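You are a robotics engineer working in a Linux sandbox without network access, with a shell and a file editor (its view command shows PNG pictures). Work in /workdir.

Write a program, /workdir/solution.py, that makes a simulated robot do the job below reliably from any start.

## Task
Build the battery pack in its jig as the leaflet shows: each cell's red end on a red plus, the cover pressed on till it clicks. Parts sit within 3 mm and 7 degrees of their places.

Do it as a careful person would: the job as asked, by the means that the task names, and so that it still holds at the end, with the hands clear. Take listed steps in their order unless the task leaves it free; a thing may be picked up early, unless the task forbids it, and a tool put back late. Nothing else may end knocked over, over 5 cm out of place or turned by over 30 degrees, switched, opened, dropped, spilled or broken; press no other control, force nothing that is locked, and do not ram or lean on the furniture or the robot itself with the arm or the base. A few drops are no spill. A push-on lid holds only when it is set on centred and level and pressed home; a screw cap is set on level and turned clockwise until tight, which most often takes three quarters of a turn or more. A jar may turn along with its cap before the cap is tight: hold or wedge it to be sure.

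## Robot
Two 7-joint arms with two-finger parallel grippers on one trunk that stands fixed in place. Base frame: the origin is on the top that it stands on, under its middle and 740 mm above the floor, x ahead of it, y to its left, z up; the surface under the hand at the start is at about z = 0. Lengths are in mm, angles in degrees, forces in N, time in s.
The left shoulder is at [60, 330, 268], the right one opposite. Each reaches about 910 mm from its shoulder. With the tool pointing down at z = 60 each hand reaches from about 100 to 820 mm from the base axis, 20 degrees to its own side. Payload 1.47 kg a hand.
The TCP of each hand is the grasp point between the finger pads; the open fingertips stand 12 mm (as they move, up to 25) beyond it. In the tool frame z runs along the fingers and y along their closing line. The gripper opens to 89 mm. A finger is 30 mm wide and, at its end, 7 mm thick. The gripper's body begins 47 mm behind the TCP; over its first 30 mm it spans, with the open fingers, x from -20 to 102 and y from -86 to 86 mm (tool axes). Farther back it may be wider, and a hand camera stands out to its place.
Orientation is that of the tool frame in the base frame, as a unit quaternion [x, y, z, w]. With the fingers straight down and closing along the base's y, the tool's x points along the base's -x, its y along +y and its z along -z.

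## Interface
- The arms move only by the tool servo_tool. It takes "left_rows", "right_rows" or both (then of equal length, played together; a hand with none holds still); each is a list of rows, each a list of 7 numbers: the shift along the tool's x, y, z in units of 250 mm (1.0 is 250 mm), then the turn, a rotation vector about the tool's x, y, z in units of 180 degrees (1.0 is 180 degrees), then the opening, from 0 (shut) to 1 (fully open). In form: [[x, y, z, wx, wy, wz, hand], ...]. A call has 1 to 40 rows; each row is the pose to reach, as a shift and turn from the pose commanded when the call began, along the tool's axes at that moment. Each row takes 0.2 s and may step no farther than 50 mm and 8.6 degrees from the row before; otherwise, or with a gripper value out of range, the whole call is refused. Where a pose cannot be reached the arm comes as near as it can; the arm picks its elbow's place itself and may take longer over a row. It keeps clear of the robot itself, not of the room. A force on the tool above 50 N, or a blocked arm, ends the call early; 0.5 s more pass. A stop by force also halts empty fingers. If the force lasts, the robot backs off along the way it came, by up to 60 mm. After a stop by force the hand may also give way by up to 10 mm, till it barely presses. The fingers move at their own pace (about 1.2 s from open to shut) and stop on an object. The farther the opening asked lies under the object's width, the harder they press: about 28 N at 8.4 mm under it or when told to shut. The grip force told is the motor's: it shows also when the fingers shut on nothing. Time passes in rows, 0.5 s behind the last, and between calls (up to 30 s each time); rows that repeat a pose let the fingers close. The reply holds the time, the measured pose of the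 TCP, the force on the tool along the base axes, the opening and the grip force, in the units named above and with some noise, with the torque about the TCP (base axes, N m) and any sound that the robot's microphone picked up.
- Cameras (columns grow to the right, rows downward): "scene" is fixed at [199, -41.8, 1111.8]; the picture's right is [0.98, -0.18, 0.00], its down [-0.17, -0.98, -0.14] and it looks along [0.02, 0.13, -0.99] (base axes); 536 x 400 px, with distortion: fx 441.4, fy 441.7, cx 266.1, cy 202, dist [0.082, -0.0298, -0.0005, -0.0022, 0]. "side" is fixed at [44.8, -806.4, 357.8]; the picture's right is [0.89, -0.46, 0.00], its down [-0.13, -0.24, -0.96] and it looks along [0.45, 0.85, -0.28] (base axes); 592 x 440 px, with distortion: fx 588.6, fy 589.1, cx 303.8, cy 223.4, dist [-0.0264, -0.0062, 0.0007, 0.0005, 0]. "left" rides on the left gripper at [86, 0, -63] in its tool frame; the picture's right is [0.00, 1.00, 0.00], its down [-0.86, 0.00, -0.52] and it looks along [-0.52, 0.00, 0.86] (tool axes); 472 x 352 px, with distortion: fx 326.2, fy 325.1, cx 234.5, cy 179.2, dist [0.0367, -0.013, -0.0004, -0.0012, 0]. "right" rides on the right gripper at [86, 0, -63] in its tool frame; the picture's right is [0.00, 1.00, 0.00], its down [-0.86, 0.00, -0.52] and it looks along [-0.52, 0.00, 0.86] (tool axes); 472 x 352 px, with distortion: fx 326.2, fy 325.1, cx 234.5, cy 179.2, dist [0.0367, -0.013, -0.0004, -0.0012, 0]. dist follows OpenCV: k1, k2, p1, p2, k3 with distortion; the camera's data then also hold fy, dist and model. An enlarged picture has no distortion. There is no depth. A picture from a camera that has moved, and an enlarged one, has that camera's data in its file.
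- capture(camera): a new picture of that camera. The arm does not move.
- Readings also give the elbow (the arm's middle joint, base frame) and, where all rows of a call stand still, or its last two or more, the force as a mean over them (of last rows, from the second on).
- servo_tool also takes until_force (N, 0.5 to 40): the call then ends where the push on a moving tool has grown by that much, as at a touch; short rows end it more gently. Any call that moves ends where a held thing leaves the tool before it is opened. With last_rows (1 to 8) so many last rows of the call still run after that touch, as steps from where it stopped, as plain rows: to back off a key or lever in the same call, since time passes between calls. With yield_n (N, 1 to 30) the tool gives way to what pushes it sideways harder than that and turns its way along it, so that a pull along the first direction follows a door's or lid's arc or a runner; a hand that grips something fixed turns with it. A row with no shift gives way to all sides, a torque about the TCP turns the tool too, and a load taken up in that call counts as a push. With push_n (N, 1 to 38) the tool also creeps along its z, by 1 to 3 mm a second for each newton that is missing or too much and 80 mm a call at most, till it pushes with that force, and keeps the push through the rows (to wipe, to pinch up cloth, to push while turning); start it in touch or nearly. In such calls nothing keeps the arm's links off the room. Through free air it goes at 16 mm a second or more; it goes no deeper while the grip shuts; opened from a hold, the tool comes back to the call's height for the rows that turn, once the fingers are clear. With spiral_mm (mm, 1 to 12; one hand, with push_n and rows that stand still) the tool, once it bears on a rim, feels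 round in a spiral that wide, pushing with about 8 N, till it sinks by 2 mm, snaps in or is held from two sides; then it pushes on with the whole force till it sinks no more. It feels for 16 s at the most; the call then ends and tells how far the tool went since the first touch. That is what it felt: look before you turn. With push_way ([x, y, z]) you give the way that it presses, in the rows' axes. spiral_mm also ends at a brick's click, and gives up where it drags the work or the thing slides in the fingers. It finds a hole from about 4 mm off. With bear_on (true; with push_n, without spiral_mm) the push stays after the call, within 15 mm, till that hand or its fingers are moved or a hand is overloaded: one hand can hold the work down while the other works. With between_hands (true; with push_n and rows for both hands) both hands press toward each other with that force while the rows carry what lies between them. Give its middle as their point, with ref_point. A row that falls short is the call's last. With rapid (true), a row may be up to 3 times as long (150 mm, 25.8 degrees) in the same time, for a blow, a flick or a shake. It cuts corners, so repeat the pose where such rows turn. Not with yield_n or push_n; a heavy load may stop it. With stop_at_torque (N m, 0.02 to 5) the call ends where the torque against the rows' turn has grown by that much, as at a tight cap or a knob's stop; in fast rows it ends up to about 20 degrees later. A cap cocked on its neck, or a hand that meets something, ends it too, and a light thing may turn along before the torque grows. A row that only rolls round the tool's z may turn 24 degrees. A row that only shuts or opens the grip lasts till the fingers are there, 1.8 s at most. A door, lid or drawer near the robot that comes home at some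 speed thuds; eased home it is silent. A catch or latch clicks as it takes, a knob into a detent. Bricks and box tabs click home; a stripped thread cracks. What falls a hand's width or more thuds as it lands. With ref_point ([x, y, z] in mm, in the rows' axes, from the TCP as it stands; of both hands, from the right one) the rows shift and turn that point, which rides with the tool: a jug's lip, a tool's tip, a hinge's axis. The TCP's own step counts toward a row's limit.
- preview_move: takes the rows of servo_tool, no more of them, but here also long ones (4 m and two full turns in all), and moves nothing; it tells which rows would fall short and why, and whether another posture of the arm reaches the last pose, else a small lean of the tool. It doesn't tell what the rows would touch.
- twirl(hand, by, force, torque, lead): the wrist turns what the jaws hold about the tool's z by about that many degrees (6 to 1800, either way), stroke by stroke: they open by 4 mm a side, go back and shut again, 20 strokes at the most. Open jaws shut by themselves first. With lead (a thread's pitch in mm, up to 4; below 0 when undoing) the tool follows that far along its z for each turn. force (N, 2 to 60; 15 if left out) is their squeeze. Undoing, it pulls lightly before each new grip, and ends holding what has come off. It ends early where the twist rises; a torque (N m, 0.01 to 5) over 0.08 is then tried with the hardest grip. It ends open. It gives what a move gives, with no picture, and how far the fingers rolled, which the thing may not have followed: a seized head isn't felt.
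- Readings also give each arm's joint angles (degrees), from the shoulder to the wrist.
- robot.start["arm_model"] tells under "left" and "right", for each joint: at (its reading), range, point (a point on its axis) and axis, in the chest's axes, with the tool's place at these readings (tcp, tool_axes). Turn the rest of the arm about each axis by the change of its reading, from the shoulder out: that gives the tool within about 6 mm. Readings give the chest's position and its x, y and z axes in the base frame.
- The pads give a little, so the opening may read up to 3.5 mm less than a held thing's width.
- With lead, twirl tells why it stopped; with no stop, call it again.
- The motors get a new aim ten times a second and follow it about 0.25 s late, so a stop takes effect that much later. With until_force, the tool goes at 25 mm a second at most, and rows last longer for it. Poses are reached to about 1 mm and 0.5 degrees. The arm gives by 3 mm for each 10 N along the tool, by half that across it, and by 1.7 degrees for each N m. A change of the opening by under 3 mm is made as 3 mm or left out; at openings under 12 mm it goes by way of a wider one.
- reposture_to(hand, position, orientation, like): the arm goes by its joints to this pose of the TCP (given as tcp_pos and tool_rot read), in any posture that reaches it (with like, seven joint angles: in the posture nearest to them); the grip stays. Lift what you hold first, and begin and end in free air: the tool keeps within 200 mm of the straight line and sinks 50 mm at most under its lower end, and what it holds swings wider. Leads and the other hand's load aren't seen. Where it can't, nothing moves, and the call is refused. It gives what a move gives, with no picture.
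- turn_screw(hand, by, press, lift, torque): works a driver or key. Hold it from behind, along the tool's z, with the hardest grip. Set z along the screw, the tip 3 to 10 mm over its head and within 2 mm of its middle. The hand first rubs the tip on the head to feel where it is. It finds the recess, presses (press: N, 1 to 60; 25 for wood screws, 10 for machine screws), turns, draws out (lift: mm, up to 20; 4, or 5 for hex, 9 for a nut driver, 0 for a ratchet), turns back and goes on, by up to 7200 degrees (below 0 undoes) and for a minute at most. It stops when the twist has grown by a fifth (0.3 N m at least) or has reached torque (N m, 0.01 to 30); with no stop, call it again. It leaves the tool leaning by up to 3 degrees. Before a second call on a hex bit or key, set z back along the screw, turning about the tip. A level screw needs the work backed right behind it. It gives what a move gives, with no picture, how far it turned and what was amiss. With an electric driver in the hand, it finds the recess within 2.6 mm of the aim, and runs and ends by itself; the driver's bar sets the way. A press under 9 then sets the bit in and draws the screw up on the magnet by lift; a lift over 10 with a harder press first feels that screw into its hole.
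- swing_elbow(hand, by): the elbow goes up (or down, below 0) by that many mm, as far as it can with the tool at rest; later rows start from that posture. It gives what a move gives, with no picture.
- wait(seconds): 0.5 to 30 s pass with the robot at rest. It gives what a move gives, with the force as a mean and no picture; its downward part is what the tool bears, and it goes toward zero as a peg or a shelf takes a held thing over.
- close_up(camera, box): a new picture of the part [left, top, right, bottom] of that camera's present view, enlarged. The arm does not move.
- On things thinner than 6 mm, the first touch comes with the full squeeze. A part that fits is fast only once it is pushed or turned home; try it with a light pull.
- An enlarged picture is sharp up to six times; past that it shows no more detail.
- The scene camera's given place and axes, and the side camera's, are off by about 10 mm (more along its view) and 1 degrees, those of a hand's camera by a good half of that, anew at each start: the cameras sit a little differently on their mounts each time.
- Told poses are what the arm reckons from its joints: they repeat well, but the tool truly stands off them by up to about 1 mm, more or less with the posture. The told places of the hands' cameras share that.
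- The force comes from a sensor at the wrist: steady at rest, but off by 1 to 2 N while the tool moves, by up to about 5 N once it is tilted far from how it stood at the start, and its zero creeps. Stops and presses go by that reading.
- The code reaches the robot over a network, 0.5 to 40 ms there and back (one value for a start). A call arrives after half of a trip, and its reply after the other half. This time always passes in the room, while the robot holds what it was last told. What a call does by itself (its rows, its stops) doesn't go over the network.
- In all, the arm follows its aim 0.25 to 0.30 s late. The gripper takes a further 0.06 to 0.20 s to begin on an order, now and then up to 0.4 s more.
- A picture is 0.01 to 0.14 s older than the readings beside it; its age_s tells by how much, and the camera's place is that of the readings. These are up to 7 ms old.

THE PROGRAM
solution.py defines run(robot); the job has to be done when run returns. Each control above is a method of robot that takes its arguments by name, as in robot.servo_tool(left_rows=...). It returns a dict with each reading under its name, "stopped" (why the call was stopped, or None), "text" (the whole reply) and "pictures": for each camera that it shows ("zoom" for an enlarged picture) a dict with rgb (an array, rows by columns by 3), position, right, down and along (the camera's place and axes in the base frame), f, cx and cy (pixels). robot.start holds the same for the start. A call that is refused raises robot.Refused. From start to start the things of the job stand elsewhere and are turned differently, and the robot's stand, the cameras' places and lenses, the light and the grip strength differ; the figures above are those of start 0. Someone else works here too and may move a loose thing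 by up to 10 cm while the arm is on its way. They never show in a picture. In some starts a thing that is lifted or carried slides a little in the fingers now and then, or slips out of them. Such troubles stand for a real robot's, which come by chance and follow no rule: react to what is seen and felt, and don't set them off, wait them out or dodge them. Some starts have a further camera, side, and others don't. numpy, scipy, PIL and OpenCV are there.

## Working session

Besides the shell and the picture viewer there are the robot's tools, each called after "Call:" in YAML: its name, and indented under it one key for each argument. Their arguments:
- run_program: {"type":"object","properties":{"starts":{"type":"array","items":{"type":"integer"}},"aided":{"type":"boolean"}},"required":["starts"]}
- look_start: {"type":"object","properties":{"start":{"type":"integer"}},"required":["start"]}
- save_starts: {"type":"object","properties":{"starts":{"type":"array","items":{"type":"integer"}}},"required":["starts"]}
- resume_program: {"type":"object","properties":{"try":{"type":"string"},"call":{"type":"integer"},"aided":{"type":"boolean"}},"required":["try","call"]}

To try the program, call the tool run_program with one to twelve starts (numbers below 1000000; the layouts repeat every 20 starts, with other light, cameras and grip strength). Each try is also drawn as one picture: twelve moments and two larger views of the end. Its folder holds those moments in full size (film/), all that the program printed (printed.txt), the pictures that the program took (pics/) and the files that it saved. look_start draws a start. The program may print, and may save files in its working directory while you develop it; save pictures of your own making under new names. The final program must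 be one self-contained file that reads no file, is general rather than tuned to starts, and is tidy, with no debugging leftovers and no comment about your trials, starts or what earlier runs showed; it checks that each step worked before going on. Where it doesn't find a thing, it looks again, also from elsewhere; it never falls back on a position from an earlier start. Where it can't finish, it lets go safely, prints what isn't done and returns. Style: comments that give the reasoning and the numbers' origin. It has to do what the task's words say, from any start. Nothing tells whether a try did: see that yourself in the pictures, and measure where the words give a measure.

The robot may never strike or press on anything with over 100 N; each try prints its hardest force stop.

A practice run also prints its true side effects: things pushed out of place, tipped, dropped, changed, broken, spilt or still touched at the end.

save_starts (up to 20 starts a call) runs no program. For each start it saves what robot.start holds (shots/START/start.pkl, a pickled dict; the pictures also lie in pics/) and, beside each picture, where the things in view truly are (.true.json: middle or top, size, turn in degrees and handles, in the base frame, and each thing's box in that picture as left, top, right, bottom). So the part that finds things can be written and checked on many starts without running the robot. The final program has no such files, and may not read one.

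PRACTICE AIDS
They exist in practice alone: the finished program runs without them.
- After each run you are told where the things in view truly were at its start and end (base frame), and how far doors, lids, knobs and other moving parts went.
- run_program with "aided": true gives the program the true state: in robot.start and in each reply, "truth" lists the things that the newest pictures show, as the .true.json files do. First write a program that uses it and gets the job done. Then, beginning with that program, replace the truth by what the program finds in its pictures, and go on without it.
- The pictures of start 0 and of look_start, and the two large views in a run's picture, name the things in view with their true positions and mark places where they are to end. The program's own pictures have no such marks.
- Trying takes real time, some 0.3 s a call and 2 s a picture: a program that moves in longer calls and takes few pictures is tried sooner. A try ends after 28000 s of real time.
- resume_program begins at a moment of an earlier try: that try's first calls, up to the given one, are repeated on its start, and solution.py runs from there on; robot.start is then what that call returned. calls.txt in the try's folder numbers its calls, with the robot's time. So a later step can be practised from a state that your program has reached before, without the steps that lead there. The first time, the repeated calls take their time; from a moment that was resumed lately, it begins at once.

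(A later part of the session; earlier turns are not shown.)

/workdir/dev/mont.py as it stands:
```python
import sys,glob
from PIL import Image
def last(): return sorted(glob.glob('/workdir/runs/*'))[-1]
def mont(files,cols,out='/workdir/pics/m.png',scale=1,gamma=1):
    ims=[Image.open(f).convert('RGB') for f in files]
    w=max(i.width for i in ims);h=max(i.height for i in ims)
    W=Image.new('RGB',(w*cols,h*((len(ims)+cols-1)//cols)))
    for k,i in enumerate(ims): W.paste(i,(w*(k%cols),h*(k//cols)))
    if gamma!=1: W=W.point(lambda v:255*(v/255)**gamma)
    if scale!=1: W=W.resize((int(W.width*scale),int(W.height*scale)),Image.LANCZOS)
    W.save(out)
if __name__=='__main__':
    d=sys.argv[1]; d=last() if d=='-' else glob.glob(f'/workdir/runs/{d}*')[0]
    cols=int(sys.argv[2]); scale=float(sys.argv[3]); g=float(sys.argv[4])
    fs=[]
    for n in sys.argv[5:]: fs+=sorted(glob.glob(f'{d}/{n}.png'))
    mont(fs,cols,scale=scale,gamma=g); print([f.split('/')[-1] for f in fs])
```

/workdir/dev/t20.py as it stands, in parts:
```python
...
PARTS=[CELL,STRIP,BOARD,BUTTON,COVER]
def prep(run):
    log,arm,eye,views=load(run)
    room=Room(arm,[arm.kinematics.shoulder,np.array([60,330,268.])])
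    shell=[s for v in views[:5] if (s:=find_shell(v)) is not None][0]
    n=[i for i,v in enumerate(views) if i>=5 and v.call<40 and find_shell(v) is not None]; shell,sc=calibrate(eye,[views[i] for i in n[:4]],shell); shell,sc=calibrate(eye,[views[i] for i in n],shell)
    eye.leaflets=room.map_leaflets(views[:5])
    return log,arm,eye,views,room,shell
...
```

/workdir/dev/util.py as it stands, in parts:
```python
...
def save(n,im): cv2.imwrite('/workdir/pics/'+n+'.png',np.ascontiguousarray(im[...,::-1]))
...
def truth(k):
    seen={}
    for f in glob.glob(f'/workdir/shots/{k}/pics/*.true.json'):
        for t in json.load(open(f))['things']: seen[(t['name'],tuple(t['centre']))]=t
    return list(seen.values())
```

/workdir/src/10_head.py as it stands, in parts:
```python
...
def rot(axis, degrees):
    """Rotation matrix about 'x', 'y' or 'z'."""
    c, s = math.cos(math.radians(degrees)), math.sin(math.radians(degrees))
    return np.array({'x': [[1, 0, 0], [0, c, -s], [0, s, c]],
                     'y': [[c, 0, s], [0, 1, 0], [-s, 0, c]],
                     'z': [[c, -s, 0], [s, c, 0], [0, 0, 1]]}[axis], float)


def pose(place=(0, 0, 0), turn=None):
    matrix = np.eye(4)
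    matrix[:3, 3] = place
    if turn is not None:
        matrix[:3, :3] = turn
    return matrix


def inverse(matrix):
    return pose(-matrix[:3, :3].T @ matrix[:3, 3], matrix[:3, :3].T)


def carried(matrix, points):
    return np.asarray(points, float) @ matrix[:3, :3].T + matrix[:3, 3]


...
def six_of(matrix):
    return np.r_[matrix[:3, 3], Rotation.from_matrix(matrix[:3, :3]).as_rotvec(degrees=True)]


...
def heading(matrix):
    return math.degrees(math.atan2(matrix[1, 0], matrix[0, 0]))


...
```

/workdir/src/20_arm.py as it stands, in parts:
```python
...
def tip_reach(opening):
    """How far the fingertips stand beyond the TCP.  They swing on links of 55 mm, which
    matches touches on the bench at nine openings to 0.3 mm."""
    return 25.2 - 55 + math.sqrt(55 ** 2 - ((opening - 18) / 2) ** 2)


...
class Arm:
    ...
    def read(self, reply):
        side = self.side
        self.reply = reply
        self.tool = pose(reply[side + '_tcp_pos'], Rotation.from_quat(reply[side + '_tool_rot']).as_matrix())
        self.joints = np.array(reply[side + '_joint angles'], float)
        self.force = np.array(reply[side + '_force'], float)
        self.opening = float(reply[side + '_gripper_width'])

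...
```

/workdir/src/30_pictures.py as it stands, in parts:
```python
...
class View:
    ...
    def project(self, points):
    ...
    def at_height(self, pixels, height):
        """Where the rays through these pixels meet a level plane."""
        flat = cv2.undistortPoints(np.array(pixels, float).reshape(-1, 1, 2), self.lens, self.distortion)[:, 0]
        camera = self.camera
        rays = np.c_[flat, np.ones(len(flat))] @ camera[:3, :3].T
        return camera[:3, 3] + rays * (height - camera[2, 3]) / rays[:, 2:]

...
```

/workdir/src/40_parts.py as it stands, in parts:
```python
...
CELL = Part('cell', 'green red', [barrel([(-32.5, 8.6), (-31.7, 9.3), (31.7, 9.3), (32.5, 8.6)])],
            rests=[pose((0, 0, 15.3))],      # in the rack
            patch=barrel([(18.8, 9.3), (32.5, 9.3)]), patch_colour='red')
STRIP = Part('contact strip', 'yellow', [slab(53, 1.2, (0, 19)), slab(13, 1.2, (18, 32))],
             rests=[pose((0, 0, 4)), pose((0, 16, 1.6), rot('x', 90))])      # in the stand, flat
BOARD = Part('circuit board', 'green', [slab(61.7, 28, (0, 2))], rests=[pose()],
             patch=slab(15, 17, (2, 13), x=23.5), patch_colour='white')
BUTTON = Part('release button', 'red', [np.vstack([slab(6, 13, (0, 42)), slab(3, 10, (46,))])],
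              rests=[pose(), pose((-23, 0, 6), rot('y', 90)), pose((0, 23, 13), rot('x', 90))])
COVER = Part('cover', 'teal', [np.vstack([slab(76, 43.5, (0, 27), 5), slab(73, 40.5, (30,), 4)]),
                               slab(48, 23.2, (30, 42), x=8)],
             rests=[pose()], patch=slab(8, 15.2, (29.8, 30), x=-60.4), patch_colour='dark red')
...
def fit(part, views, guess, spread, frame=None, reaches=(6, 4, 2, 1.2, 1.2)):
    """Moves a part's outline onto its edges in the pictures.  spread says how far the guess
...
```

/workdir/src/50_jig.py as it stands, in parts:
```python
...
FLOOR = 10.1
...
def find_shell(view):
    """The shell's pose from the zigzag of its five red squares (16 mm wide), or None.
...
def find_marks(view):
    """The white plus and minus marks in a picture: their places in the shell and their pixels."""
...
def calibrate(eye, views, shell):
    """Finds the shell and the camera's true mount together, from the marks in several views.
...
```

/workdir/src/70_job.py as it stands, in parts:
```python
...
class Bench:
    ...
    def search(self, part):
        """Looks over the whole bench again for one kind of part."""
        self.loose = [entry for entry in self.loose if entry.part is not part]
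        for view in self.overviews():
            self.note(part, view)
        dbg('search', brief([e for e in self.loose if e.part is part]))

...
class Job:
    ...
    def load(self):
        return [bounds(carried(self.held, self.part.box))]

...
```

```bash
cd /workdir && ls runs/012_start1/fit04[3-9]* runs/012_start2/fit03[5-7]* runs/012_start4/fit05[3-6]*; python3 dev/mont.py 012_start1 2 1 0.8 'fit045*' 'fit0448*' 'fit0415*'
```

```text
runs/012_start1/fit0430_058_hand.png
runs/012_start1/fit0458_059_locate.png
runs/012_start1/fit0458_060_locate.png
runs/012_start1/fit0483_061_locate.png
runs/012_start1/fit0483_062_locate.png
runs/012_start2/fit0352_048_locate.png
runs/012_start2/fit0352_049_locate.png
runs/012_start2/fit0359_050_locate.png
runs/012_start2/fit0359_051_locate.png
runs/012_start2/fit0365_052_near.png
runs/012_start4/fit0536_075_locate.png
runs/012_start4/fit0536_076_locate.png
runs/012_start4/fit0543_077_locate.png
runs/012_start4/fit0543_078_locate.png
runs/012_start4/fit0549_079_near.png
['fit0458_059_locate.png', 'fit0458_060_locate.png']
```

```bash
cd /workdir && python3 dev/mont.py 012_start1 3 1 0.8 'fit0458*' 'fit0508_063*' 'fit0418*' 'fit0417*' 'fit0416*' 'fit0419*' 'fit0370*' 'fit0371*' 'fit0372*' 'fit0373*' 'fit0374*' 'fit0375*'; ls runs/012_start1/fit03[6-9]* runs/012_start1/fit04[0-2]*
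```

```text
['fit0458_059_locate.png', 'fit0458_060_locate.png', 'fit0508_063_locate.png', 'fit0418_055_locate.png', 'fit0418_056_locate.png', 'fit0371_049_locate.png', 'fit0371_050_locate.png']
runs/012_start1/fit0371_049_locate.png
runs/012_start1/fit0371_050_locate.png
runs/012_start1/fit0378_051_locate.png
runs/012_start1/fit0378_052_locate.png
runs/012_start1/fit0384_053_near.png
runs/012_start1/fit0390_054_hand.png
runs/012_start1/fit0418_055_locate.png
runs/012_start1/fit0418_056_locate.png
runs/012_start1/fit0424_057_near.png
```

View /workdir/pics/m.png

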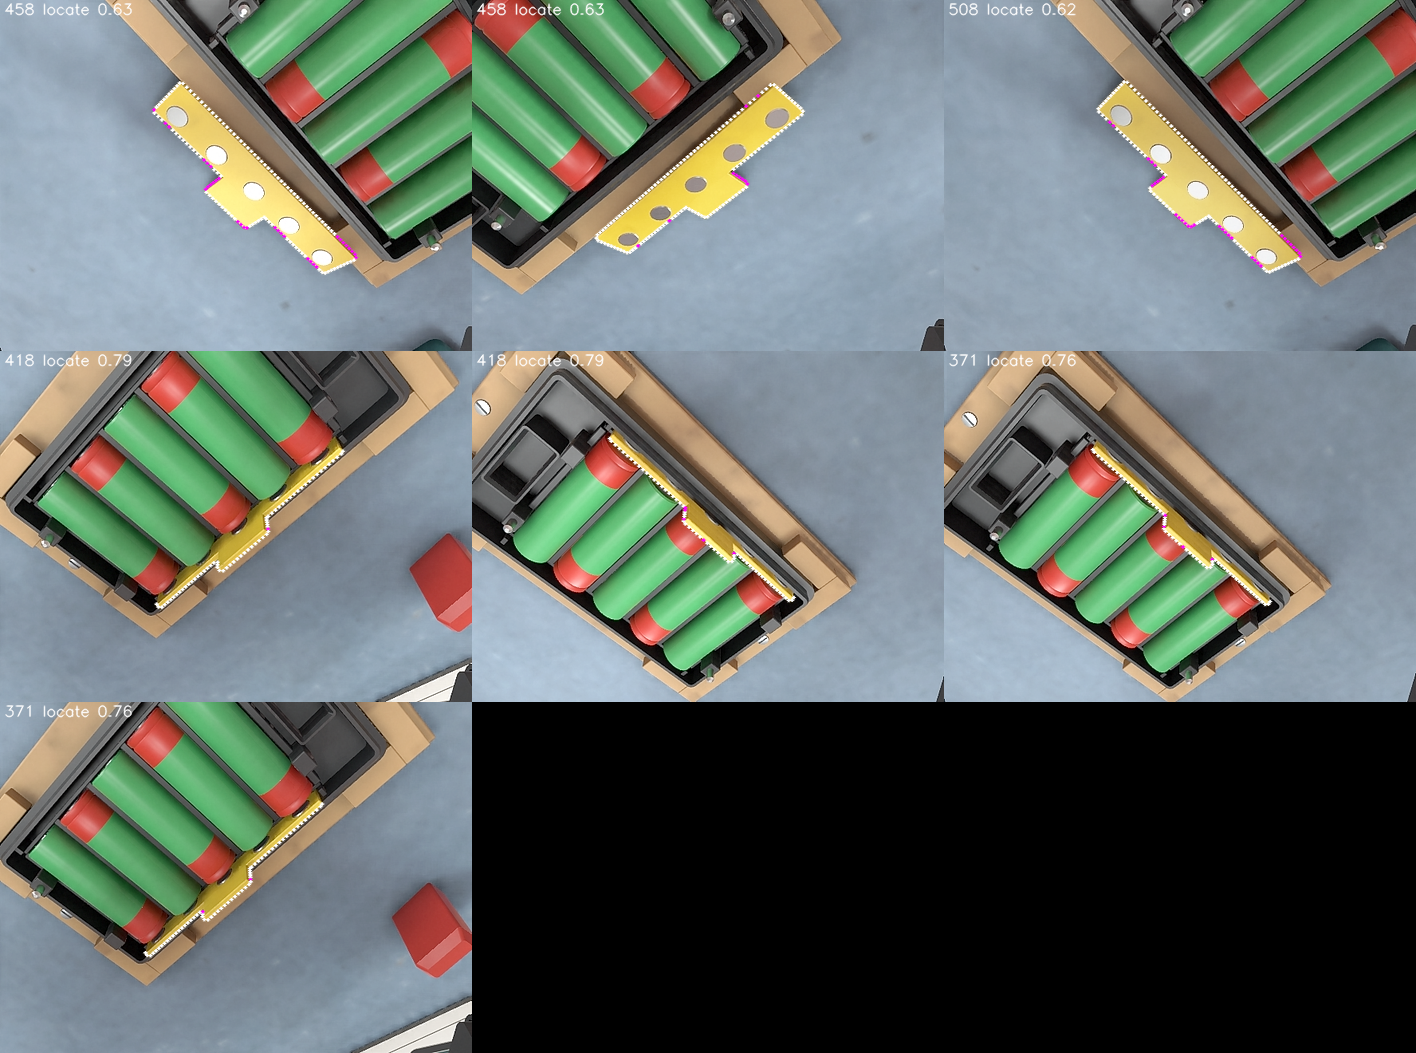

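```bash
cd /workdir && python3 - <<'E'
import sys; sys.path.insert(0,'dev')
from util import *
for k in range(20):
    T=truth(k); s=[]
    for t in T:
        n=t['name']
        if 'cell' in n or 'strip' in n: continue
        s.append(f"{n.split()[-1]}{[int(c) for c in t['centre'][:2]]}{int(t['yaw'])}"+('' if n.split()[-1] in('shell','cover','board','button','leaflet') else str([int(c) for c in t['size']])))
    print(k,' '.join(sorted(s)).replace(', ',','))
E
```

```text
0 board[372,-216]-4 button[158,-62]113 cover[142,-195]-148 leaflet[530,93]-88 point[399,-558]-81[18,18,160]
1 board[498,-396]-78 button[375,-18]-162 cover[206,-315]105 leaflet[542,-24]-91 shell[258,-76]-81
2 board[485,-396]168 button[404,-3]-89 cover[260,-338]-169 leaflet[568,0]-84 shell[258,-76]-81
3 board[433,-169]-97 button[175,-184]78 cover[232,-395]76 leaflet[608,34]-84 shell[308,-76]-81
4 board[409,-392]-93 button[406,-11]-78 cover[239,-409]117 leaflet[598,9]-85 shell[308,-76]-81
5 board[463,-228]178 button[250,135]-31 cover[164,-143]-20 leaflet[552,141]-79 shell[258,24]-81
6 board[486,-454]5 button[206,-27]-23 cover[324,-285]114 leaflet[618,-7]-85 shell[308,-76]-81
7 board[435,-467]-14 button[437,-88]-33 cover[348,-306]114 leaflet[610,-64]-80 shell[308,-76]-81
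8 board[477,-381]-92 button[411,-180]-107 cover[290,-320]178 leaflet[622,-7]-83 shell[308,-26]-81
9 board[435,-143]86 button[184,-24]29 cover[296,-314]159 leaflet[616,-31]-80 shell[308,-76]-81
10 board[507,-351]7 button[429,-37]-173 cover[252,-357]178 leaflet[605,43]-82 shell[308,-76]-81
11 board[490,-315]-94 button[197,-83]93 cover[246,-277]-127 leaflet[616,34]-82 shell[308,-26]-81
12 board[587,-290]-177 button[194,-119]-85 cover[333,-298]148 leaflet[590,56]-89 shell[308,-76]-81
13 board[483,-437]5 button[399,27]53 cover[274,-316]-128 leaflet[581,-35]-93 shell[308,-76]-81
14 board[423,27]87 button[466,-261]166 cover[356,-227]-81 leaflet[623,-8]-81 shell[308,-26]-81
15 board[621,-338]87 button[395,-353]146 cover[241,-354]157 leaflet[606,45]-83 shell[308,-76]-81
16 board[344,-204]84 button[378,-332]-117 cover[150,-189]-42 leaflet[523,46]-84 shell[208,24]-81
17 board[505,-399]-130 button[435,-105]-104 cover[324,-301]-55 leaflet[617,-24]-79 shell[308,-76]-81
18 board[452,-97]-88 button[334,-213]144 cover[267,-373]57 leaflet[609,-95]-89 shell[308,-76]-81
19 board[373,-290]55 button[370,-38]-156 cover[139,-157]17 leaflet[576,95]-78 shell[258,74]-81
```

```bash
cd /workdir && ls runs/012_start3/fit0* | sed -n '1,3p;36,52p' | xargs -n1 basename | tr '\n' ' '
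```

```text
fit0049_001_locate.png fit0049_002_locate.png fit0055_003_near.png fit0256_036_locate.png fit0256_037_locate.png fit0262_038_near.png fit0268_039_hand.png fit0276_040_hand.png fit0296_041_locate.png fit0296_042_locate.png fit0303_043_locate.png fit0303_044_locate.png fit0309_045_near.png fit0315_046_hand.png fit0323_047_hand.png fit0337_048_locate.png fit0337_049_locate.png fit0344_050_locate.png fit0344_051_locate.png fit0350_052_near.png 
```

```bash
cd /workdir && cat > dev/t21.py <<'E'
__name__='x'; exec(open('/workdir/dev/t20.py').read())
log,arm,eye,views,room,shell=prep('012_start3')
fits=pickle.load(open('/workdir/runs/012_start3/fits.pkl','rb'))
def ortho(v,fr,xr,yr,z,res=.4):
    xs=np.arange(*xr,res); ys=np.arange(yr[1],yr[0],-res); X,Y=np.meshgrid(xs,ys)
    uv=v.project(carried(fr,np.c_[X.ravel(),Y.ravel(),np.full(X.size,z)])).reshape(*X.shape,2).astype(np.float32)
    im=cv2.remap(v.rgb,uv[...,0],uv[...,1],cv2.INTER_CUBIC)
    for x in range(-100,101,20):
        for y in range(-200,201,20): cv2.circle(im,(int((x-xr[0])/res),int((yr[1]-y)/res)),1,(255,0,255) if x or y else (255,255,0),-1)
    return im
strip=[f for f in fits if f[2]=='contact strip' and f[1]=='near']; cell=[f for f in fits if f[2]=='cell' and f[1]=='near']
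for f in strip+cell: print(f[0],six_of(inverse(shell)@f[3]))
fr=pose((*strip[0][3][:2,3],0),rot('z',heading(strip[0][3])))
vs=[v for v in views if v.call in(343,344,337,338,339,340,341,342,296,297,298,299,300,301,302,303)]
print([v.call for v in vs])
ims=[ortho(v,fr,(-80,80),(-70,70),14) for v in vs if v.call not in(296,337)][:4]
fr=pose((*cell[4][3][:2,3],0),rot('z',heading(cell[4][3])))
vs=[v for v in views if cell[4][0]-12<v.call<cell[4][0]]
ims+=[ortho(v,fr,(-80,80),(-70,70),8) for v in vs][:2]
while len(ims)%3: ims.append(0*ims[0])
save('m',np.vstack([np.hstack(ims[i:i+3]) for i in range(0,len(ims),3)]))
E
python3 dev/t21.py
```

```text
262 [-188.54  116.61    3.99    0.     -0.    179.92]
309 [-186.92  156.53    0.1    -0.24    0.88  179.91]
55 [-158.41   31.47   15.24    0.      0.      0.01]
96 [-190.89   31.26   15.23    0.      0.      0.3 ]
137 [-223.72   31.41   15.24    0.      0.      0.39]
178 [-257.58   32.2    15.26    0.     -0.      0.18]
220 [-290.54   32.54   15.24    0.      0.      0.1 ]
[296, 300, 303, 337, 341, 344]
```

View /workdir/pics/m.png

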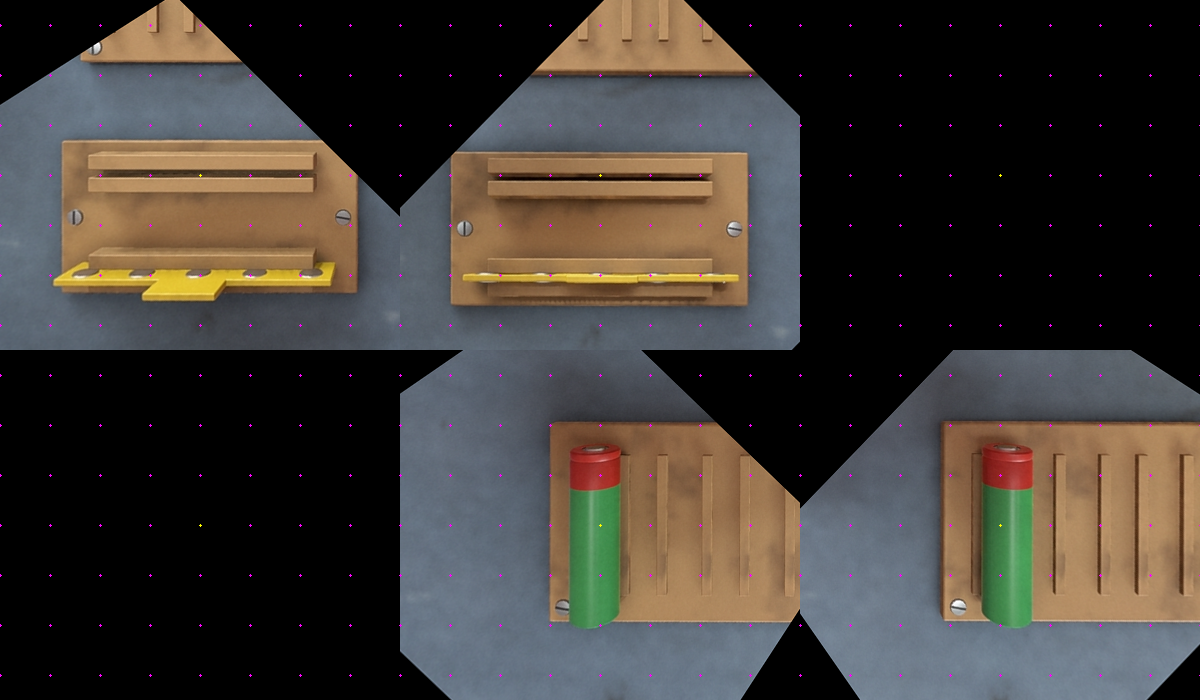

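```bash
cd /workdir && cat > dev/t22.py <<'E'
__name__='x'; exec(open('/workdir/dev/t20.py').read())
import re
P={p.name:p for p in PARTS}
for run in sys.argv[1:]:
    log,arm,eye,views,room,shell=prep(run)
    fits=pickle.load(open(f'/workdir/runs/{run}/fits.pkl','rb')); V={v.call:v for v in views}
    L=open(f'/workdir/runs/{run}/calls.log').read().split('\n')
    out=[]
    for a,b,c in zip(fits,fits[1:],fits[2:]):
        if (a[1],b[1],c[1])!=('near','hand','hand'): continue
        part=P[b[2]]; v=V[c[0]]
        pads=v.tool@pose((0,0,tip_reach(v.opening)-4))
        pl,s=fit(part,[v],c[3],(2,2,.05,.2,.05,.2),pads,reaches=(4,3,2,1.2,1.2))
        g={CELL:(0,0,0),STRIP:(0,0,25),BOARD:(23.5,0,8),BUTTON:(0,0,35),COVER:(0,0,36)}[part]
        y=lambda t,p:carried(inverse(t)@p,g)[1]
        i=next(k for k,l in enumerate(L) if l.startswith(f'{c[0]} '))
        lows=[]
        for l in L[i:]:
            if 'lowered' in l: lows.append(re.search(r'\(.*?\)',l).group().replace(' ',''))
            if 'locate' in l or 'TROUBLE' in l: break
        ysh=(shell[:3,:3].T@v.tool[:3,1])[:2].round().astype(int)
        print(run[4:],part.name[-6:],'y: near %.2f first %.2f second %.2f loose %.2f (%.2f)'%(y(b[4],a[3]),y(b[4],b[3]),y(c[4],c[3]),y(c[4],pl),s),'tooly',ysh,lows[-1] if len(lows)>1 else '')
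E
python3 dev/t22.py 012_start2 012_start3 012_start4 012_start5
```

```text
start2 cell y: near 1.04 first 0.99 second 1.01 loose 1.17 (0.98) tooly [0 1] (0,1)
start2 cell y: near 1.37 first 1.11 second 1.11 loose 1.24 (0.96) tooly [0 1] 
start2 cell y: near 1.15 first 1.03 second 1.05 loose 1.22 (1.00) tooly [0 1] 
start2 cell y: near 0.90 first 0.96 second 0.95 loose 1.09 (0.92) tooly [ 0 -1] 
start2 cell y: near 0.61 first 0.98 second 0.94 loose 1.05 (0.74) tooly [ 0 -1] (0,-1)
start2  strip y: near 0.73 first 0.93 second 0.81 loose 0.95 (0.88) tooly [ 0 -1] (1,0)
start2  strip y: near 0.79 first 0.84 second 0.89 loose 1.07 (0.68) tooly [0 1] (0,1)
start2  board y: near 0.69 first 0.74 second 0.67 loose 0.76 (0.80) tooly [0 1] 
start2 button y: near 0.12 first 1.35 second 1.32 loose 1.41 (0.95) tooly [-1  0] 
start2 cover y: near 0.52 first 0.84 second 0.76 loose 0.95 (0.66) tooly [0 1] 
start3 cell y: near -0.82 first -0.61 second -0.64 loose -0.74 (1.00) tooly [0 1] 
start3 cell y: near 0.14 first 0.15 second 0.11 loose 0.06 (0.74) tooly [ 0 -1] 
start3 cell y: near -0.12 first -0.45 second -0.44 loose -0.52 (0.74) tooly [ 0 -1] 
start3 cell y: near -0.44 first -0.60 second -0.62 loose -0.73 (0.96) tooly [ 0 -1] 
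start3 cell y: near -0.92 first -0.68 second -0.69 loose -0.79 (0.70) tooly [ 0 -1] 
start3  strip y: near -0.51 first -0.16 second -0.26 loose -0.37 (0.76) tooly [ 0 -1] (0,-1)
start3  strip y: near -0.53 first -0.22 second -0.30 loose -0.25 (0.88) tooly [0 1] 
start3  board y: near -0.14 first -0.44 second -0.45 loose -0.44 (0.61) tooly [ 0 -1] 
start3 button y: near -0.15 first -0.52 second -0.50 loose -0.53 (0.93) tooly [-1  0] (0,1)
start3 cover y: near -0.42 first 0.23 second 0.03 loose -0.11 (0.69) tooly [0 1] 
start4 cell y: near -0.96 first -0.23 second -0.20 loose -0.80 (0.96) tooly [ 0 -1] 
start4 cell y: near -0.12 first -0.87 second -1.18 loose -1.49 (0.98) tooly [0 1] (0,-1)
start4 cell y: near 0.05 first -0.86 second -0.94 loose -1.09 (0.99) tooly [0 1] 
start4 cell y: near -0.44 first -0.92 second -1.00 loose -1.16 (0.89) tooly [ 0 -1] 
start4 cell y: near -0.36 first -0.56 second -0.60 loose -0.75 (0.90) tooly [-1  0] 
start4 cell y: near -0.68 first -0.90 second -1.23 loose -1.51 (0.72) tooly [ 0 -1] (0,1)
start4  strip y: near -0.41 first -0.92 second -0.92 loose -1.10 (0.78) tooly [0 1] 
start4  strip y: near -0.97 first -0.85 second -0.94 loose -1.15 (0.71) tooly [0 1] 
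start4  board y: near -0.05 first -0.44 second -0.61 loose -0.58 (0.78) tooly [0 1] 
start4 button y: near -0.04 first -0.86 second -0.87 loose -0.99 (0.92) tooly [-1  0] (0,1)
start4 cover y: near -0.23 first -0.50 second -0.56 loose -0.53 (0.68) tooly [ 0 -1] 
start5 cell y: near 0.48 first 0.08 second 0.08 loose 0.03 (0.93) tooly [0 1] 
start5 cell y: near 0.93 first 0.49 second 0.45 loose 0.41 (0.96) tooly [0 1] 
start5 cell y: near 0.41 first 0.05 second 0.05 loose -0.01 (0.99) tooly [0 1] 
start5 cell y: near 0.51 first 0.19 second 0.16 loose 0.06 (0.88) tooly [ 0 -1] 
start5 cell y: near 0.82 first 0.16 second 0.12 loose -0.04 (0.65) tooly [ 0 -1] 
start5  strip y: near 0.36 first 0.19 second 0.25 loose 0.32 (1.00) tooly [0 1] 
start5  strip y: near 0.38 first 0.62 second 0.66 loose 0.70 (1.00) tooly [0 1] 
start5  board y: near 1.01 first 0.27 second 0.28 loose 0.30 (0.77) tooly [0 1] 
```

```bash
cd /workdir && cat > dev/t23.py <<'E'
__name__='x'; exec(open('/workdir/dev/t20.py').read())
import re
P={p.name:p for p in PARTS}
for run in sys.argv[1:]:
    log,arm,eye,views,room,shell=prep(run)
    fits=pickle.load(open(f'/workdir/runs/{run}/fits.pkl','rb')); V={v.call:v for v in views}
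    print(run,'mount',six_of(inverse(eye.told_mount)@eye.mount))
    d=[];e=[]
    for a,b,c in zip(fits,fits[1:],fits[2:]):
        if (a[1],b[1],c[1])!=('locate','near','hand'): continue
        part=P[b[2]]; t=b[4]
        d.append((carried(inverse(t)@b[3],part.middle)-carried(inverse(t)@a[3],part.middle))[1])
    print(' near-locate y',np.array(d))
    n=[i for i,v in enumerate(views) if i>=5 and v.call<40 and find_shell(v) is not None]
    for i in n:
        v=views[i]; m=find_marks(v)
        if not m: continue
        marks,pix=map(np.array,zip(*m)); r=(v.at_height(pix,FLOOR)-carried(shell,marks)).mean(axis=0)
        print('  h %.0f'%v.tool[2,3],len(m),(v.tool[:3,:3].T@r)[:2],end=';')
    print()
    # told pose against aim at the grip
    L=open(f'/workdir/runs/{run}/calls.log').read().split('\n')
    i=[k for k,l in enumerate(L) if '# near cell' in l][0]
    print('\n'.join(l[:110] for l in L[i-2:i+10]))
E
python3 dev/t23.py 012_start2 012_start4 | cut -c1-330
```

```text
012_start2 mount [-5.12  1.21  0.04 -0.51 -0.26  0.2 ]
 near-locate y [0.49 0.39 0.49 0.34 0.26 0.46 0.27 0.26 0.02 0.04]
  h 290 10 [0.12 0.04];  h 190 10 [-0.19 -0.02];  h 190 10 [0.2  0.17];  h 241 10 [-0.08 -0.18];  h 75 8 [-0.39 -0.04];  h 75 6 [0.18 0.07];  h 76 6 [ 0.03 -0.01];
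54 wait {'seconds': 0.5} t 82.5 [261.5, 86.6, 49.7] f [0.8, -0.2, -0.2] w 74.9 0.0 q [62, 16, 2, 130, -1, 35, 
55 close_u {'box': [117, 131, 382, 329]} 
   # near cell 0.85 [ 0.28  0.49 -0.02 -0.    0.    0.04] truth err [-0.5  0.4  0.3] yaw 0.6 tilt 90
56 servo  t 83.4 [262.8, 86.8, 45.7] f [-0.1, -0.6, 0.2] w 74.9 0.1 q [62, 16, 2, 130, -1, 34, -34]  
57 servo {'until_force': 5} t 84.7 [262.5, 86.7, 34.6] f [0.5, -0.1, 0.0] w 74.9 0.0 q [62, 18, 2, 130, -2, 32
58 servo  t 86.1 [262.5, 86.7, 34.8] f [0.5, -0.3, 0.5] w 65.1 25.3 q [62, 18, 2, 130, -2, 32, -34]  
59 wait {'seconds': 0.5} t 87.1 [262.5, 86.7, 34.8] f [0.5, -0.2, 0.5] w 65.1 25.5 q [62, 18, 2, 130, -2, 32, 
60 wait {'seconds': 0.5} t 88.1 [262.5, 86.7, 34.8] f [0.6, -0.2, 0.6] w 65.1 25.5 q [62, 18, 2, 130, -2, 32, 
61 close_u {'box': [117, 153, 383, 352]} 
   # hand cell 0.81 [0.1  1.07 0.04 0.06 0.   0.22] truth err [-0.6  0.5  0.3] yaw 0.4 tilt 90
62 servo  t 89.5 [263.1, 86.2, 58.5] f [0.6, 0.2, -0.8] w 65.1 25.7 q [61, 15, 3, 130, -1, 36, -35]  
63 servo  t 90.5 [262.0, 86.7, 83.8] f [0.6, -0.1, -0.4] w 65.1 25.4 q [61, 12, 3, 129, -1, 40, -35]  
012_start4 mount [  1.15  -0.37 -17.89  -0.17  -0.26  -0.14]
 near-locate y [ 0.17 -0.23 -0.03  0.03  0.02  0.29  0.03  0.21 -1.04 -0.59  0.05 -0.15 -0.18]
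  h 290 10 [ 0.11 -0.03];  h 190 10 [-0.14  0.03];  h 190 10 [ 0.09 -0.04];  h 240 10 [-0.07  0.05];  h 75 8 [-0.37  0.2 ];  h 75 9 [0.03 0.35];  h 75 7 [-0.06 -0.15];
54 wait {'seconds': 0.5} t 86.5 [312.8, 85.4, 49.6] f [0.1, 0.2, 0.1] w 74.8 0.1 q [60, 19, -1, 124, 1, 36, 13
55 close_u {'box': [114, 142, 353, 321]} 
   # near cell 1.0 [ 0.25 -0.17 -0.01  0.    0.   -0.35] truth err [-0.3 -0.9  0.3] yaw -0.1 tilt 90
56 servo  t 87.3 [312.6, 84.5, 45.4] f [0.2, 0.2, 0.3] w 74.8 0.1 q [60, 20, -1, 125, 1, 36, 139]  
57 servo {'until_force': 5} t 88.7 [312.6, 85.0, 34.7] f [0.2, 0.2, 0.3] w 74.8 0.1 q [60, 21, -1, 125, 1, 34,
58 servo  t 90.0 [312.6, 85.0, 34.8] f [0.1, 0.2, 0.6] w 64.8 25.6 q [60, 21, -1, 125, 1, 34, 139]  
59 wait {'seconds': 0.5} t 91.1 [312.6, 85.0, 34.8] f [0.2, 0.1, 0.6] w 64.8 25.7 q [60, 21, -1, 125, 1, 34, 1
60 wait {'seconds': 0.5} t 92.1 [312.6, 85.0, 34.8] f [0.3, 0.2, 0.6] w 64.8 24.9 q [60, 21, -1, 125, 1, 34, 1
61 close_u {'box': [114, 168, 352, 345]} 
   # hand cell 0.87 [-0.55 -0.09 -0.03  0.41 -0.    0.26] truth err [-1.1 -0.9  0.5] yaw -0.3 tilt 90
62 servo  t 93.7 [312.7, 85.0, 58.0] f [0.2, 0.0, -0.4] w 64.8 25.3 q [60, 18, -1, 124, 1, 38, 139]  
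63 servo  t 94.7 [312.4, 84.8, 83.6] f [0.2, 0.1, -0.5] w 64.8 25.1 q [60, 15, -1, 124, 1, 41, 140]  
```

```bash
cd /workdir && cat > dev/t24.py <<'E'
__name__='x'; exec(open('/workdir/dev/t20.py').read())
run='012_start2'
log,arm,eye,views,room,shell=prep(run)
fits=pickle.load(open(f'/workdir/runs/{run}/fits.pkl','rb'))
for f in fits[:5]: print(f[0],f[1],six_of(f[3]),six_of(f[4]))
for i in (54,56,57,60,68): print(i,log[i][2]['right_tcp_pos'],log[i][2]['right_tool_rot'])
for i in (55,61): print([t['centre'] for t in log[i][2]['truth'] if 'cell' in t['name']])
print(six_of(shell),[t for t in log[25][2].get('truth',[]) if 'shell' in t['name']][:1])
E
python3 dev/t24.py | cut -c1-250; grep -n -A22 "^61 " runs/012_start2/calls.log | cut -c1-170 | tail -17
```

```text
49 locate [261.94  86.64  15.27   0.    -0.   -80.48] [ 275.86   70.29  147.27 -171.91   53.24   -0.16]
49 locate [261.94  86.64  15.27   0.    -0.   -80.48] [ 277.36  101.48  147.78 -159.51  -83.41   -0.02]
55 near [262.47  86.44  15.26   0.    -0.   -80.44] [260.87  86.18  49.97 116.18 137.47  -0.26]
61 hand [262.41  86.47  15.33  -0.13   0.15 -80.57] [261.45  86.45  34.91 116.18 137.46  -0.3 ]
69 hand [250.62 -40.24  41.06  -0.32   0.05 -80.51] [249.66 -40.36  60.64 116.17 137.45  -0.31]
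54 [261.5, 86.6, 49.7] [0.646, 0.763, -0.001, 0.001]
56 [262.8, 86.8, 45.7] [0.646, 0.763, -0.001, 0.001]
57 [262.5, 86.7, 34.6] [0.646, 0.763, -0.001, 0.001]
60 [262.5, 86.7, 34.8] [0.646, 0.763, -0.001, 0.001]
68 [250.6, -39.9, 60.6] [0.646, 0.763, -0.001, 0.001]
[[242.0, 216.0, 15.0], [248.0, 184.0, 15.0], [253.0, 151.0, 15.0], [258.0, 118.0, 15.0], [263.0, 86.0, 15.0]]
[[242.0, 216.0, 15.0], [248.0, 184.0, 15.0], [253.0, 151.0, 15.0], [258.0, 118.0, 15.0], [263.0, 86.0, 15.0]]
[257.39 -74.84   0.     0.     0.   -80.61] [{'name': 'battery lower shell', 'centre': [258.0, -76.0, 22.0], 'size': [152.0, 87.0, 31.0], 'yaw': -81.0, 'tilt': 0, 'foot_top_z': [6.0, 37.0]}]
78-66 preview  every row is in reach
79-67 servo {'until_force': 8} t 95.4 [250.7, -39.7, 60.9] f [0.6, 0.2, -0.3] w 65.1 25.8 q [56, -4, 1, 154, 0, 31, -43]  
80-68 wait {'seconds': 0.5} t 96.4 [250.6, -39.9, 60.6] f [0.5, 0.1, -0.4] w 65.1 25.1 q [56, -4, 1, 154, 0, 31, -43]  
81-69 close_u {'box': [121, 152, 388, 352]} 
82-   # hand cell 0.98 [ 0.11  0.02 -0.01  0.08 -0.   -0.05] truth err [-0.4  0.8  0.1] yaw 0.5 tilt 90
83-70 servo  t 97.2 [250.6, -39.9, 60.6] f [0.4, 0.1, -0.4] w 65.1 25.4 q [56, -4, 1, 154, 0, 31, -43]  
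84-71 servo {'until_force': 8} t 98.2 [250.6, -39.6, 59.1] f [0.5, -0.2, -0.2] w 65.1 25.5 q [56, -4, 1, 154, 0, 30, -43]  
85-72 servo {'until_force': 3} t 101.8 [250.4, -40.2, 46.6] f [0.6, -0.1, 0.3] w 65.1 25.7 q [56, -1, 1, 154, 0, 28, -43] stopped in row 14 (right hand): the force on the
86-   # lowered (0, 0) [ 0.09 -0.1   7.63] 6.543592635198845 [ 0.6 -0.1  0.3]
87-73 servo  t 102.5 [250.3, -40.2, 49.4] f [0.3, -0.1, -0.5] w 65.1 25.6 q [56, -2, 1, 154, 0, 28, -43]  
88-74 servo {'until_force': 8} t 103.3 [251.4, -39.8, 49.4] f [0.6, 0.0, -0.5] w 65.1 25.7 q [56, -2, 1, 154, 0, 28, -43]  
89-75 servo {'until_force': 3} t 104.9 [251.4, -40.0, 46.0] f [1.3, -0.1, 0.0] w 65.1 25.7 q [56, -1, 1, 154, 0, 28, -43]  
90-   # lowered (0, 1) [0.06 0.92 7.03] 6.543592635198845 [ 1.3 -0.1  0. ]
91-76 servo  t 105.8 [251.6, -40.1, 45.0] f [0.4, 0.0, -0.1] w 70.0 0.1 q [56, -1, 1, 154, 0, 27, -43]  
92-77 wait {'seconds': 0.5} t 106.9 [251.7, -40.0, 45.1] f [0.4, 0.0, -0.1] w 70.0 0.1 q [55, -1, 1, 154, 0, 27, -43]  
93-78 servo  t 108.0 [251.2, -40.3, 69.7] f [0.4, 0.4, -0.3] w 70.0 0.1 q [55, -6, 1, 153, 0, 32, -43]  
94-79 servo  t 108.8 [251.5, -39.8, 79.4] f [0.4, -0.3, -0.3] w 70.0 0.1 q [55, -7, 1, 153, 0, 35, -43]  
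```

```bash
cd /workdir && cat > dev/t24.py <<'E'
__name__='x'; exec(open('/workdir/dev/t20.py').read())
for run in ('012_start2','012_start4','012_start5'):
    log,arm,eye,views=load(run)
    print('start',six_of(eye.told_mount),log[0][2]['right_tcp_pos'],log[0][2]['pictures']['right']['position'],log[0][2]['pictures']['right']['along'])
    M=[]
    for v in views:
        arm.read(log[v.call-1][2]); M.append(six_of(inverse(arm.tool)@v.tool))
    M=np.array(M); print(M[:5].mean(0),M.mean(0),M.std(0))
print(log[views[0].call][2].keys())
E
python3 dev/t24.py
```

```text
start [ 86.7    0.47 -64.8  -24.48 -24.36  87.6 ] [512.7, -25.1, 242.7] [426.  -24.8 307.5] [ 0.52  0.   -0.86]
[ 0.35 -0.22  0.    0.07  0.03 -0.04] [-0.35 -0.64 -0.14  0.09  0.03 -0.07] [0.52 0.36 0.18 0.05 0.06 0.04]
start [ 84.1   -0.5  -60.9  -24.4  -24.47  87.63] [454.7, -84.7, 251.6] [370.6 -85.2 312.5] [ 0.52 -0.   -0.86]
[ 0.47  0.17 -0.02 -0.   -0.03  0.01] [-0.12  0.33 -0.06 -0.04  0.02 -0.  ] [0.48 0.31 0.18 0.05 0.06 0.05]
start [ 86.6    0.3  -64.6  -24.38 -24.42  87.55] [390.5, 31.1, 306.7] [303.9  31.4 371.3] [ 0.52 -0.   -0.86]
[ 0.21  0.07  0.01 -0.02  0.08  0.04] [-0.12 -0.31 -0.07 -0.01  0.    0.03] [0.48 0.35 0.2  0.05 0.06 0.05]
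dict_keys(['stopped', 'text', 'taken', 'truth', 'pictures'])
```

```bash
cd /workdir && cat > dev/t24.py <<'E'
__name__='x'; exec(open('/workdir/dev/t20.py').read())
for run in ('012_start2',):
    log,arm,eye,views=load(run)
    print(log[0][2]['pictures']['right']['position'].tolist(),log[0][2]['pictures']['right']['along'].tolist())
    for v in views[:26]:
        arm.read(log[v.call-1][2]); p=list(log[v.call][2]['pictures'].values())[0]
        print(v.call,log[v.call][0][:3],arm.tool[:3,3].round(),round(heading(arm.tool)),'cam in tool',carried(inverse(arm.tool),p['position']),'base diff',v.tool[:3,3]-arm.tool[:3,3], round(p.get('age_s',-1),2))
E
python3 dev/t24.py
```

```text
[426.0, -24.8, 307.5] [0.5174, 0.0022, -0.8557]
6 cap [270. 150. 380.] -180 cam in tool [ 87.16   0.21 -64.99] base diff [-0.51 -0.24  0.27] 0.05
9 cap [300.  -0. 380.] -180 cam in tool [ 86.36   0.29 -64.95] base diff [ 0.27 -0.21  0.19] 0.04
12 cap [ 270. -110.  380.] -180 cam in tool [ 87.49   0.26 -64.51] base diff [-0.77 -0.29  0.1 ] 0.04
15 cap [ 330. -350.  380.] 180 cam in tool [ 86.44   0.09 -64.99] base diff [ 0.22 -0.31  0.21] 0.03
18 cap [ 270. -350.  380.] 180 cam in tool [ 87.6    0.49 -64.78] base diff [-0.92 -0.06  0.32] 0.02
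21 clo [172. -96. 290.] -171 cam in tool [ 86.49   0.7  -64.9 ] base diff [0.09 0.31 0.01] 0.05
24 clo [249. -36. 190.] 99 cam in tool [ 86.31  -0.66 -65.14] base diff [-1.02 -0.44  0.17] 0.03
27 clo [302. -74. 190.] 9 cam in tool [ 85.63  -0.16 -65.16] base diff [-1.08  0.55  0.24] 0.02
30 clo [ 267. -147.  240.] -81 cam in tool [ 85.67   0.57 -65.29] base diff [-0.42  0.89  0.38] 0.03
33 clo [259. -84.  75.] -81 cam in tool [ 86.05   0.56 -64.9 ] base diff [-0.09  0.66  0.12] 0.04
36 clo [259. -84.  75.] -171 cam in tool [ 86.68   0.21 -64.76] base diff [ 0.08 -0.34 -0.05] 0.05
39 clo [259. -84.  76.] 99 cam in tool [ 86.49  -0.67 -64.79] base diff [-1.07 -0.34 -0.07] 0.05
42 clo [259. -84.  75.] 9 cam in tool [ 85.92  -0.1  -64.9 ] base diff [-0.89  0.43  0.14] 0.04
46 clo [277.  70. 147.] -35 cam in tool [ 85.59   0.12 -64.94] base diff [-0.84  0.79  0.17] 0.05
49 clo [278. 101. 148.] 55 cam in tool [ 86.15  -0.38 -64.83] base diff [-1.14  0.08  0.08] 0.04
55 clo [262.  87.  50.] 99 cam in tool [ 86.34  -0.25 -65.14] base diff [-0.63 -0.42  0.27] 0.04
61 clo [262.  87.  35.] 99 cam in tool [ 86.6   -0.61 -64.94] base diff [-1.05 -0.25  0.11] 0.03
69 clo [251. -40.  61.] 99 cam in tool [ 86.39  -0.54 -64.84] base diff [-0.94 -0.46  0.04] 0.04
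83 clo [269. -25. 152.] 55 cam in tool [ 86.01  -0.66 -65.02] base diff [-1.24  0.04  0.2 ] 0.04
86 clo [237. -23. 151.] 144 cam in tool [ 86.72  -0.17 -65.27] base diff [-0.46 -0.48  0.37] 0.04
90 clo [241. 137. 148.] 144 cam in tool [ 86.47  -0.06 -64.9 ] base diff [-0.1  -0.45  0.02] 0.03
93 clo [273. 134. 147.] 54 cam in tool [ 86.15  -0.31 -65.05] base diff [-0.97  0.07  0.2 ] 0.04
99 clo [257. 119.  50.] 100 cam in tool [ 86.37  -0.27 -64.93] base diff [-0.75 -0.36  0.01] 0.04
105 clo [257. 119.  34.] 100 cam in tool [ 86.75  -0.71 -65.23] base diff [-1.25 -0.07  0.32] 0.04
113 clo [257. -85.  60.] 100 cam in tool [ 86.6   -0.24 -64.96] base diff [-0.72 -0.17  0.08] 0.02
124 clo [276. -69. 152.] 55 cam in tool [ 85.95  -0.36 -65.2 ] base diff [-1.16  0.02  0.28] 0.02
```

```bash
cd /workdir && cat > dev/t24.py <<'E'
__name__='x'; exec(open('/workdir/dev/t20.py').read())
from util import truth
for k in (1,2,3,4,5,16):
  for mode in ('cam','tcp'):
    log,arm,eye,views=load(f'012_start{k}')
    if mode=='tcp':
        for v in views: arm.read(log[v.call-1][2]); v.tool=arm.tool
    shell=[s for v in views[:5] if (s:=find_shell(v)) is not None][0]
    shell,sc1=calibrate(eye,views[5:9],shell); shell,sc=calibrate(eye,views[5:13],shell)
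    fits=pickle.load(open(f'/workdir/runs/012_start{k}/fits.pkl','rb')); V={v.call:v for v in views}; P={p.name:p for p in PARTS}; ys=[]
    for a,b,c in zip(fits,fits[1:],fits[2:]):
        if (a[1],b[1],c[1])!=('near','hand','hand') or b[2]!='cell': continue
        v=V[c[0]]; pads=v.tool@pose((0,0,tip_reach(v.opening)-4))
        pl,s=fit(CELL,[v],c[3],(2,2,.05,.2,.05,.2),pads,reaches=(4,3,2,1.2,1.2)); ys.append(carried(inverse(v.tool)@pl,(0,0,0))[1])
    t=[t for t in truth(k) if 'shell' in t['name']]
    print(k,mode,'scatter %.3f %.3f'%(sc1,sc),shell[:2,3],round(heading(shell),2),'mount',six_of(eye.mount)[:3],'held y',np.array(ys))
E
python3 dev/t24.py
```

```text
1 cam scatter 0.118 0.186 [258.41 -76.28] -80.66 mount [ 80.57   2.52 -59.63] held y [-0.81 -0.72 -0.81 -0.84 -0.75]
1 tcp scatter 0.143 0.192 [258.15 -75.59] -80.26 mount [ 80.67   2.88 -59.38] held y [ 0.06 -0.21 -0.14 -0.17  0.04]
2 cam scatter 0.127 0.265 [257.44 -74.9 ] -80.4 mount [ 85.51  -4.89 -65.62] held y [1.03 1.1  1.07 0.95 0.93]
2 tcp scatter 0.131 0.267 [258.04 -75.11] -80.28 mount [ 84.97  -5.81 -65.7 ] held y [0.41 0.49 0.42 0.34 0.36]
3 cam scatter 0.133 0.271 [308.17 -76.14] -80.32 mount [ 82.72  -3.69 -58.14] held y [-0.65  0.1  -0.44 -0.62 -0.71]
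3 tcp scatter 0.131 0.264 [307.74 -76.01] -80.47 mount [ 82.83  -2.92 -58.02] held y [ 0.29  0.65  0.6  -0.09 -0.21]
4 cam scatter 0.121 0.290 [307.92 -76.03] -80.64 mount [ 93.7    0.43 -75.49] held y [-0.18 -1.43 -0.97 -1.05 -0.6  -1.46]
4 tcp scatter 0.128 0.300 [308.05 -75.58] -80.53 mount [ 93.33   1.04 -75.76] held y [ 0.62 -0.84 -0.39 -0.01  0.1  -0.88]
5 cam scatter 0.123 0.198 [258.05  24.48] -80.94 mount [ 85.52  -5.18 -62.8 ] held y [0.08 0.43 0.06 0.1  0.07]
5 tcp scatter 0.145 0.202 [258.33  24.06] -81.62 mount [ 85.02  -4.86 -62.98] held y [-0.43 -0.2  -0.55 -0.27 -0.63]
16 cam scatter 0.178 0.264 [208.19  24.07] -80.89 mount [ 75.22  -0.46 -52.25] held y []
16 tcp scatter 0.182 0.251 [208.03  24.39] -80.85 mount [ 75.22   0.34 -52.14] held y []
```

```bash
cd /workdir && python3 dev/mont.py 012_start4 3 1 0.7 'fit0543*' 'fit0549*' 'fit058*' 'fit059*'; grep -h "cover" runs/012_start[234]/calls.log | grep -v "loose\|search\|====" | cut -c1-130 | awk '!s[$0]++'
```

```text
['fit0543_077_locate.png', 'fit0543_078_locate.png', 'fit0549_079_near.png', 'fit0580_082_near.png', 'fit0586_083_hand.png', 'fit0595_084_hand.png']
   # locate cover 0.53 2 truth err [-0.3  0.5 -0.1] yaw 0.5 tilt 0
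   # near cover 0.46 [-0.73  0.04 -0.03 -0.   -0.   -0.21] truth err [ 0.5  0.6 -0.1] yaw 0.2 tilt 0
   # hand cover 0.52 [ 0.89  1.21  0.1   0.97 -0.01  0.12] truth err [ 0.4  0.6 -0. ] yaw 0.2 tilt 0
   # hand cover 0.63 [ 0.   -0.07 -0.44  0.02 -3.72 -0.27] truth err [-0.2  0.2  0.4] yaw -0.2 tilt 1
   # locate cover 0.59 1 truth err [-0.7  1.6 -2.5] yaw 0.6 tilt 0
   # locate cover 0.38 1 truth err [ 0.9 -0.3 -0. ] yaw 0.2 tilt 0
   # near cover 0.67 [-0.91  0.5  -0.01  0.   -0.01  0.29] truth err [ 0.2 -1.1 -0. ] yaw 0.5 tilt 0
   # hand cover 0.82 [ 0.04  0.21  0.1   1.33 -0.01 -0.49] truth err [-0.2 -1.4 -0.4] yaw -0.1 tilt 0
   # hand cover 0.66 [-0.02 -0.2  -0.89  0.05 -3.28 -0.16] truth err [-0.  -0.8  0.5] yaw 0.8 tilt 2
   # locate cover 0.6 1 truth err [-0.5  0.3 -2.5] yaw 0.5 tilt 0
   # locate cover 0.68 2 truth err [ 0.4 -0.1 -0. ] yaw 0.7 tilt 0
   # near cover 0.35 [ 0.02  0.38 -0.01  0.   -0.01  0.04] truth err [ 0.1 -0.3 -0. ] yaw 0.7 tilt 0
   # TROUBLE the cover has moved
   # locate cover 0.67 2 truth err [ 0.3 -0.  -0. ] yaw 0.7 tilt 0
   # near cover 0.36 [-0.02  0.18 -0.01  0.   -0.   -0.01] truth err [ 0.2 -0.1 -0.1] yaw 0.7 tilt 0
   # hand cover 0.45 [ 0.34 -0.09  0.04 -1.09  0.01 -0.1 ] truth err [ 0.2 -0.1  0.2] yaw -0.3 tilt 0
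   # hand cover 0.73 [ 0.49 -0.16  1.48  0.06 -0.27 -0.07] truth err [-0.6 -0.8 -1.7] yaw 0.5 tilt 0
   # locate cover 0.57 1 truth err [-0.6 -0.1 -3.5] yaw 0.9 tilt 0
```

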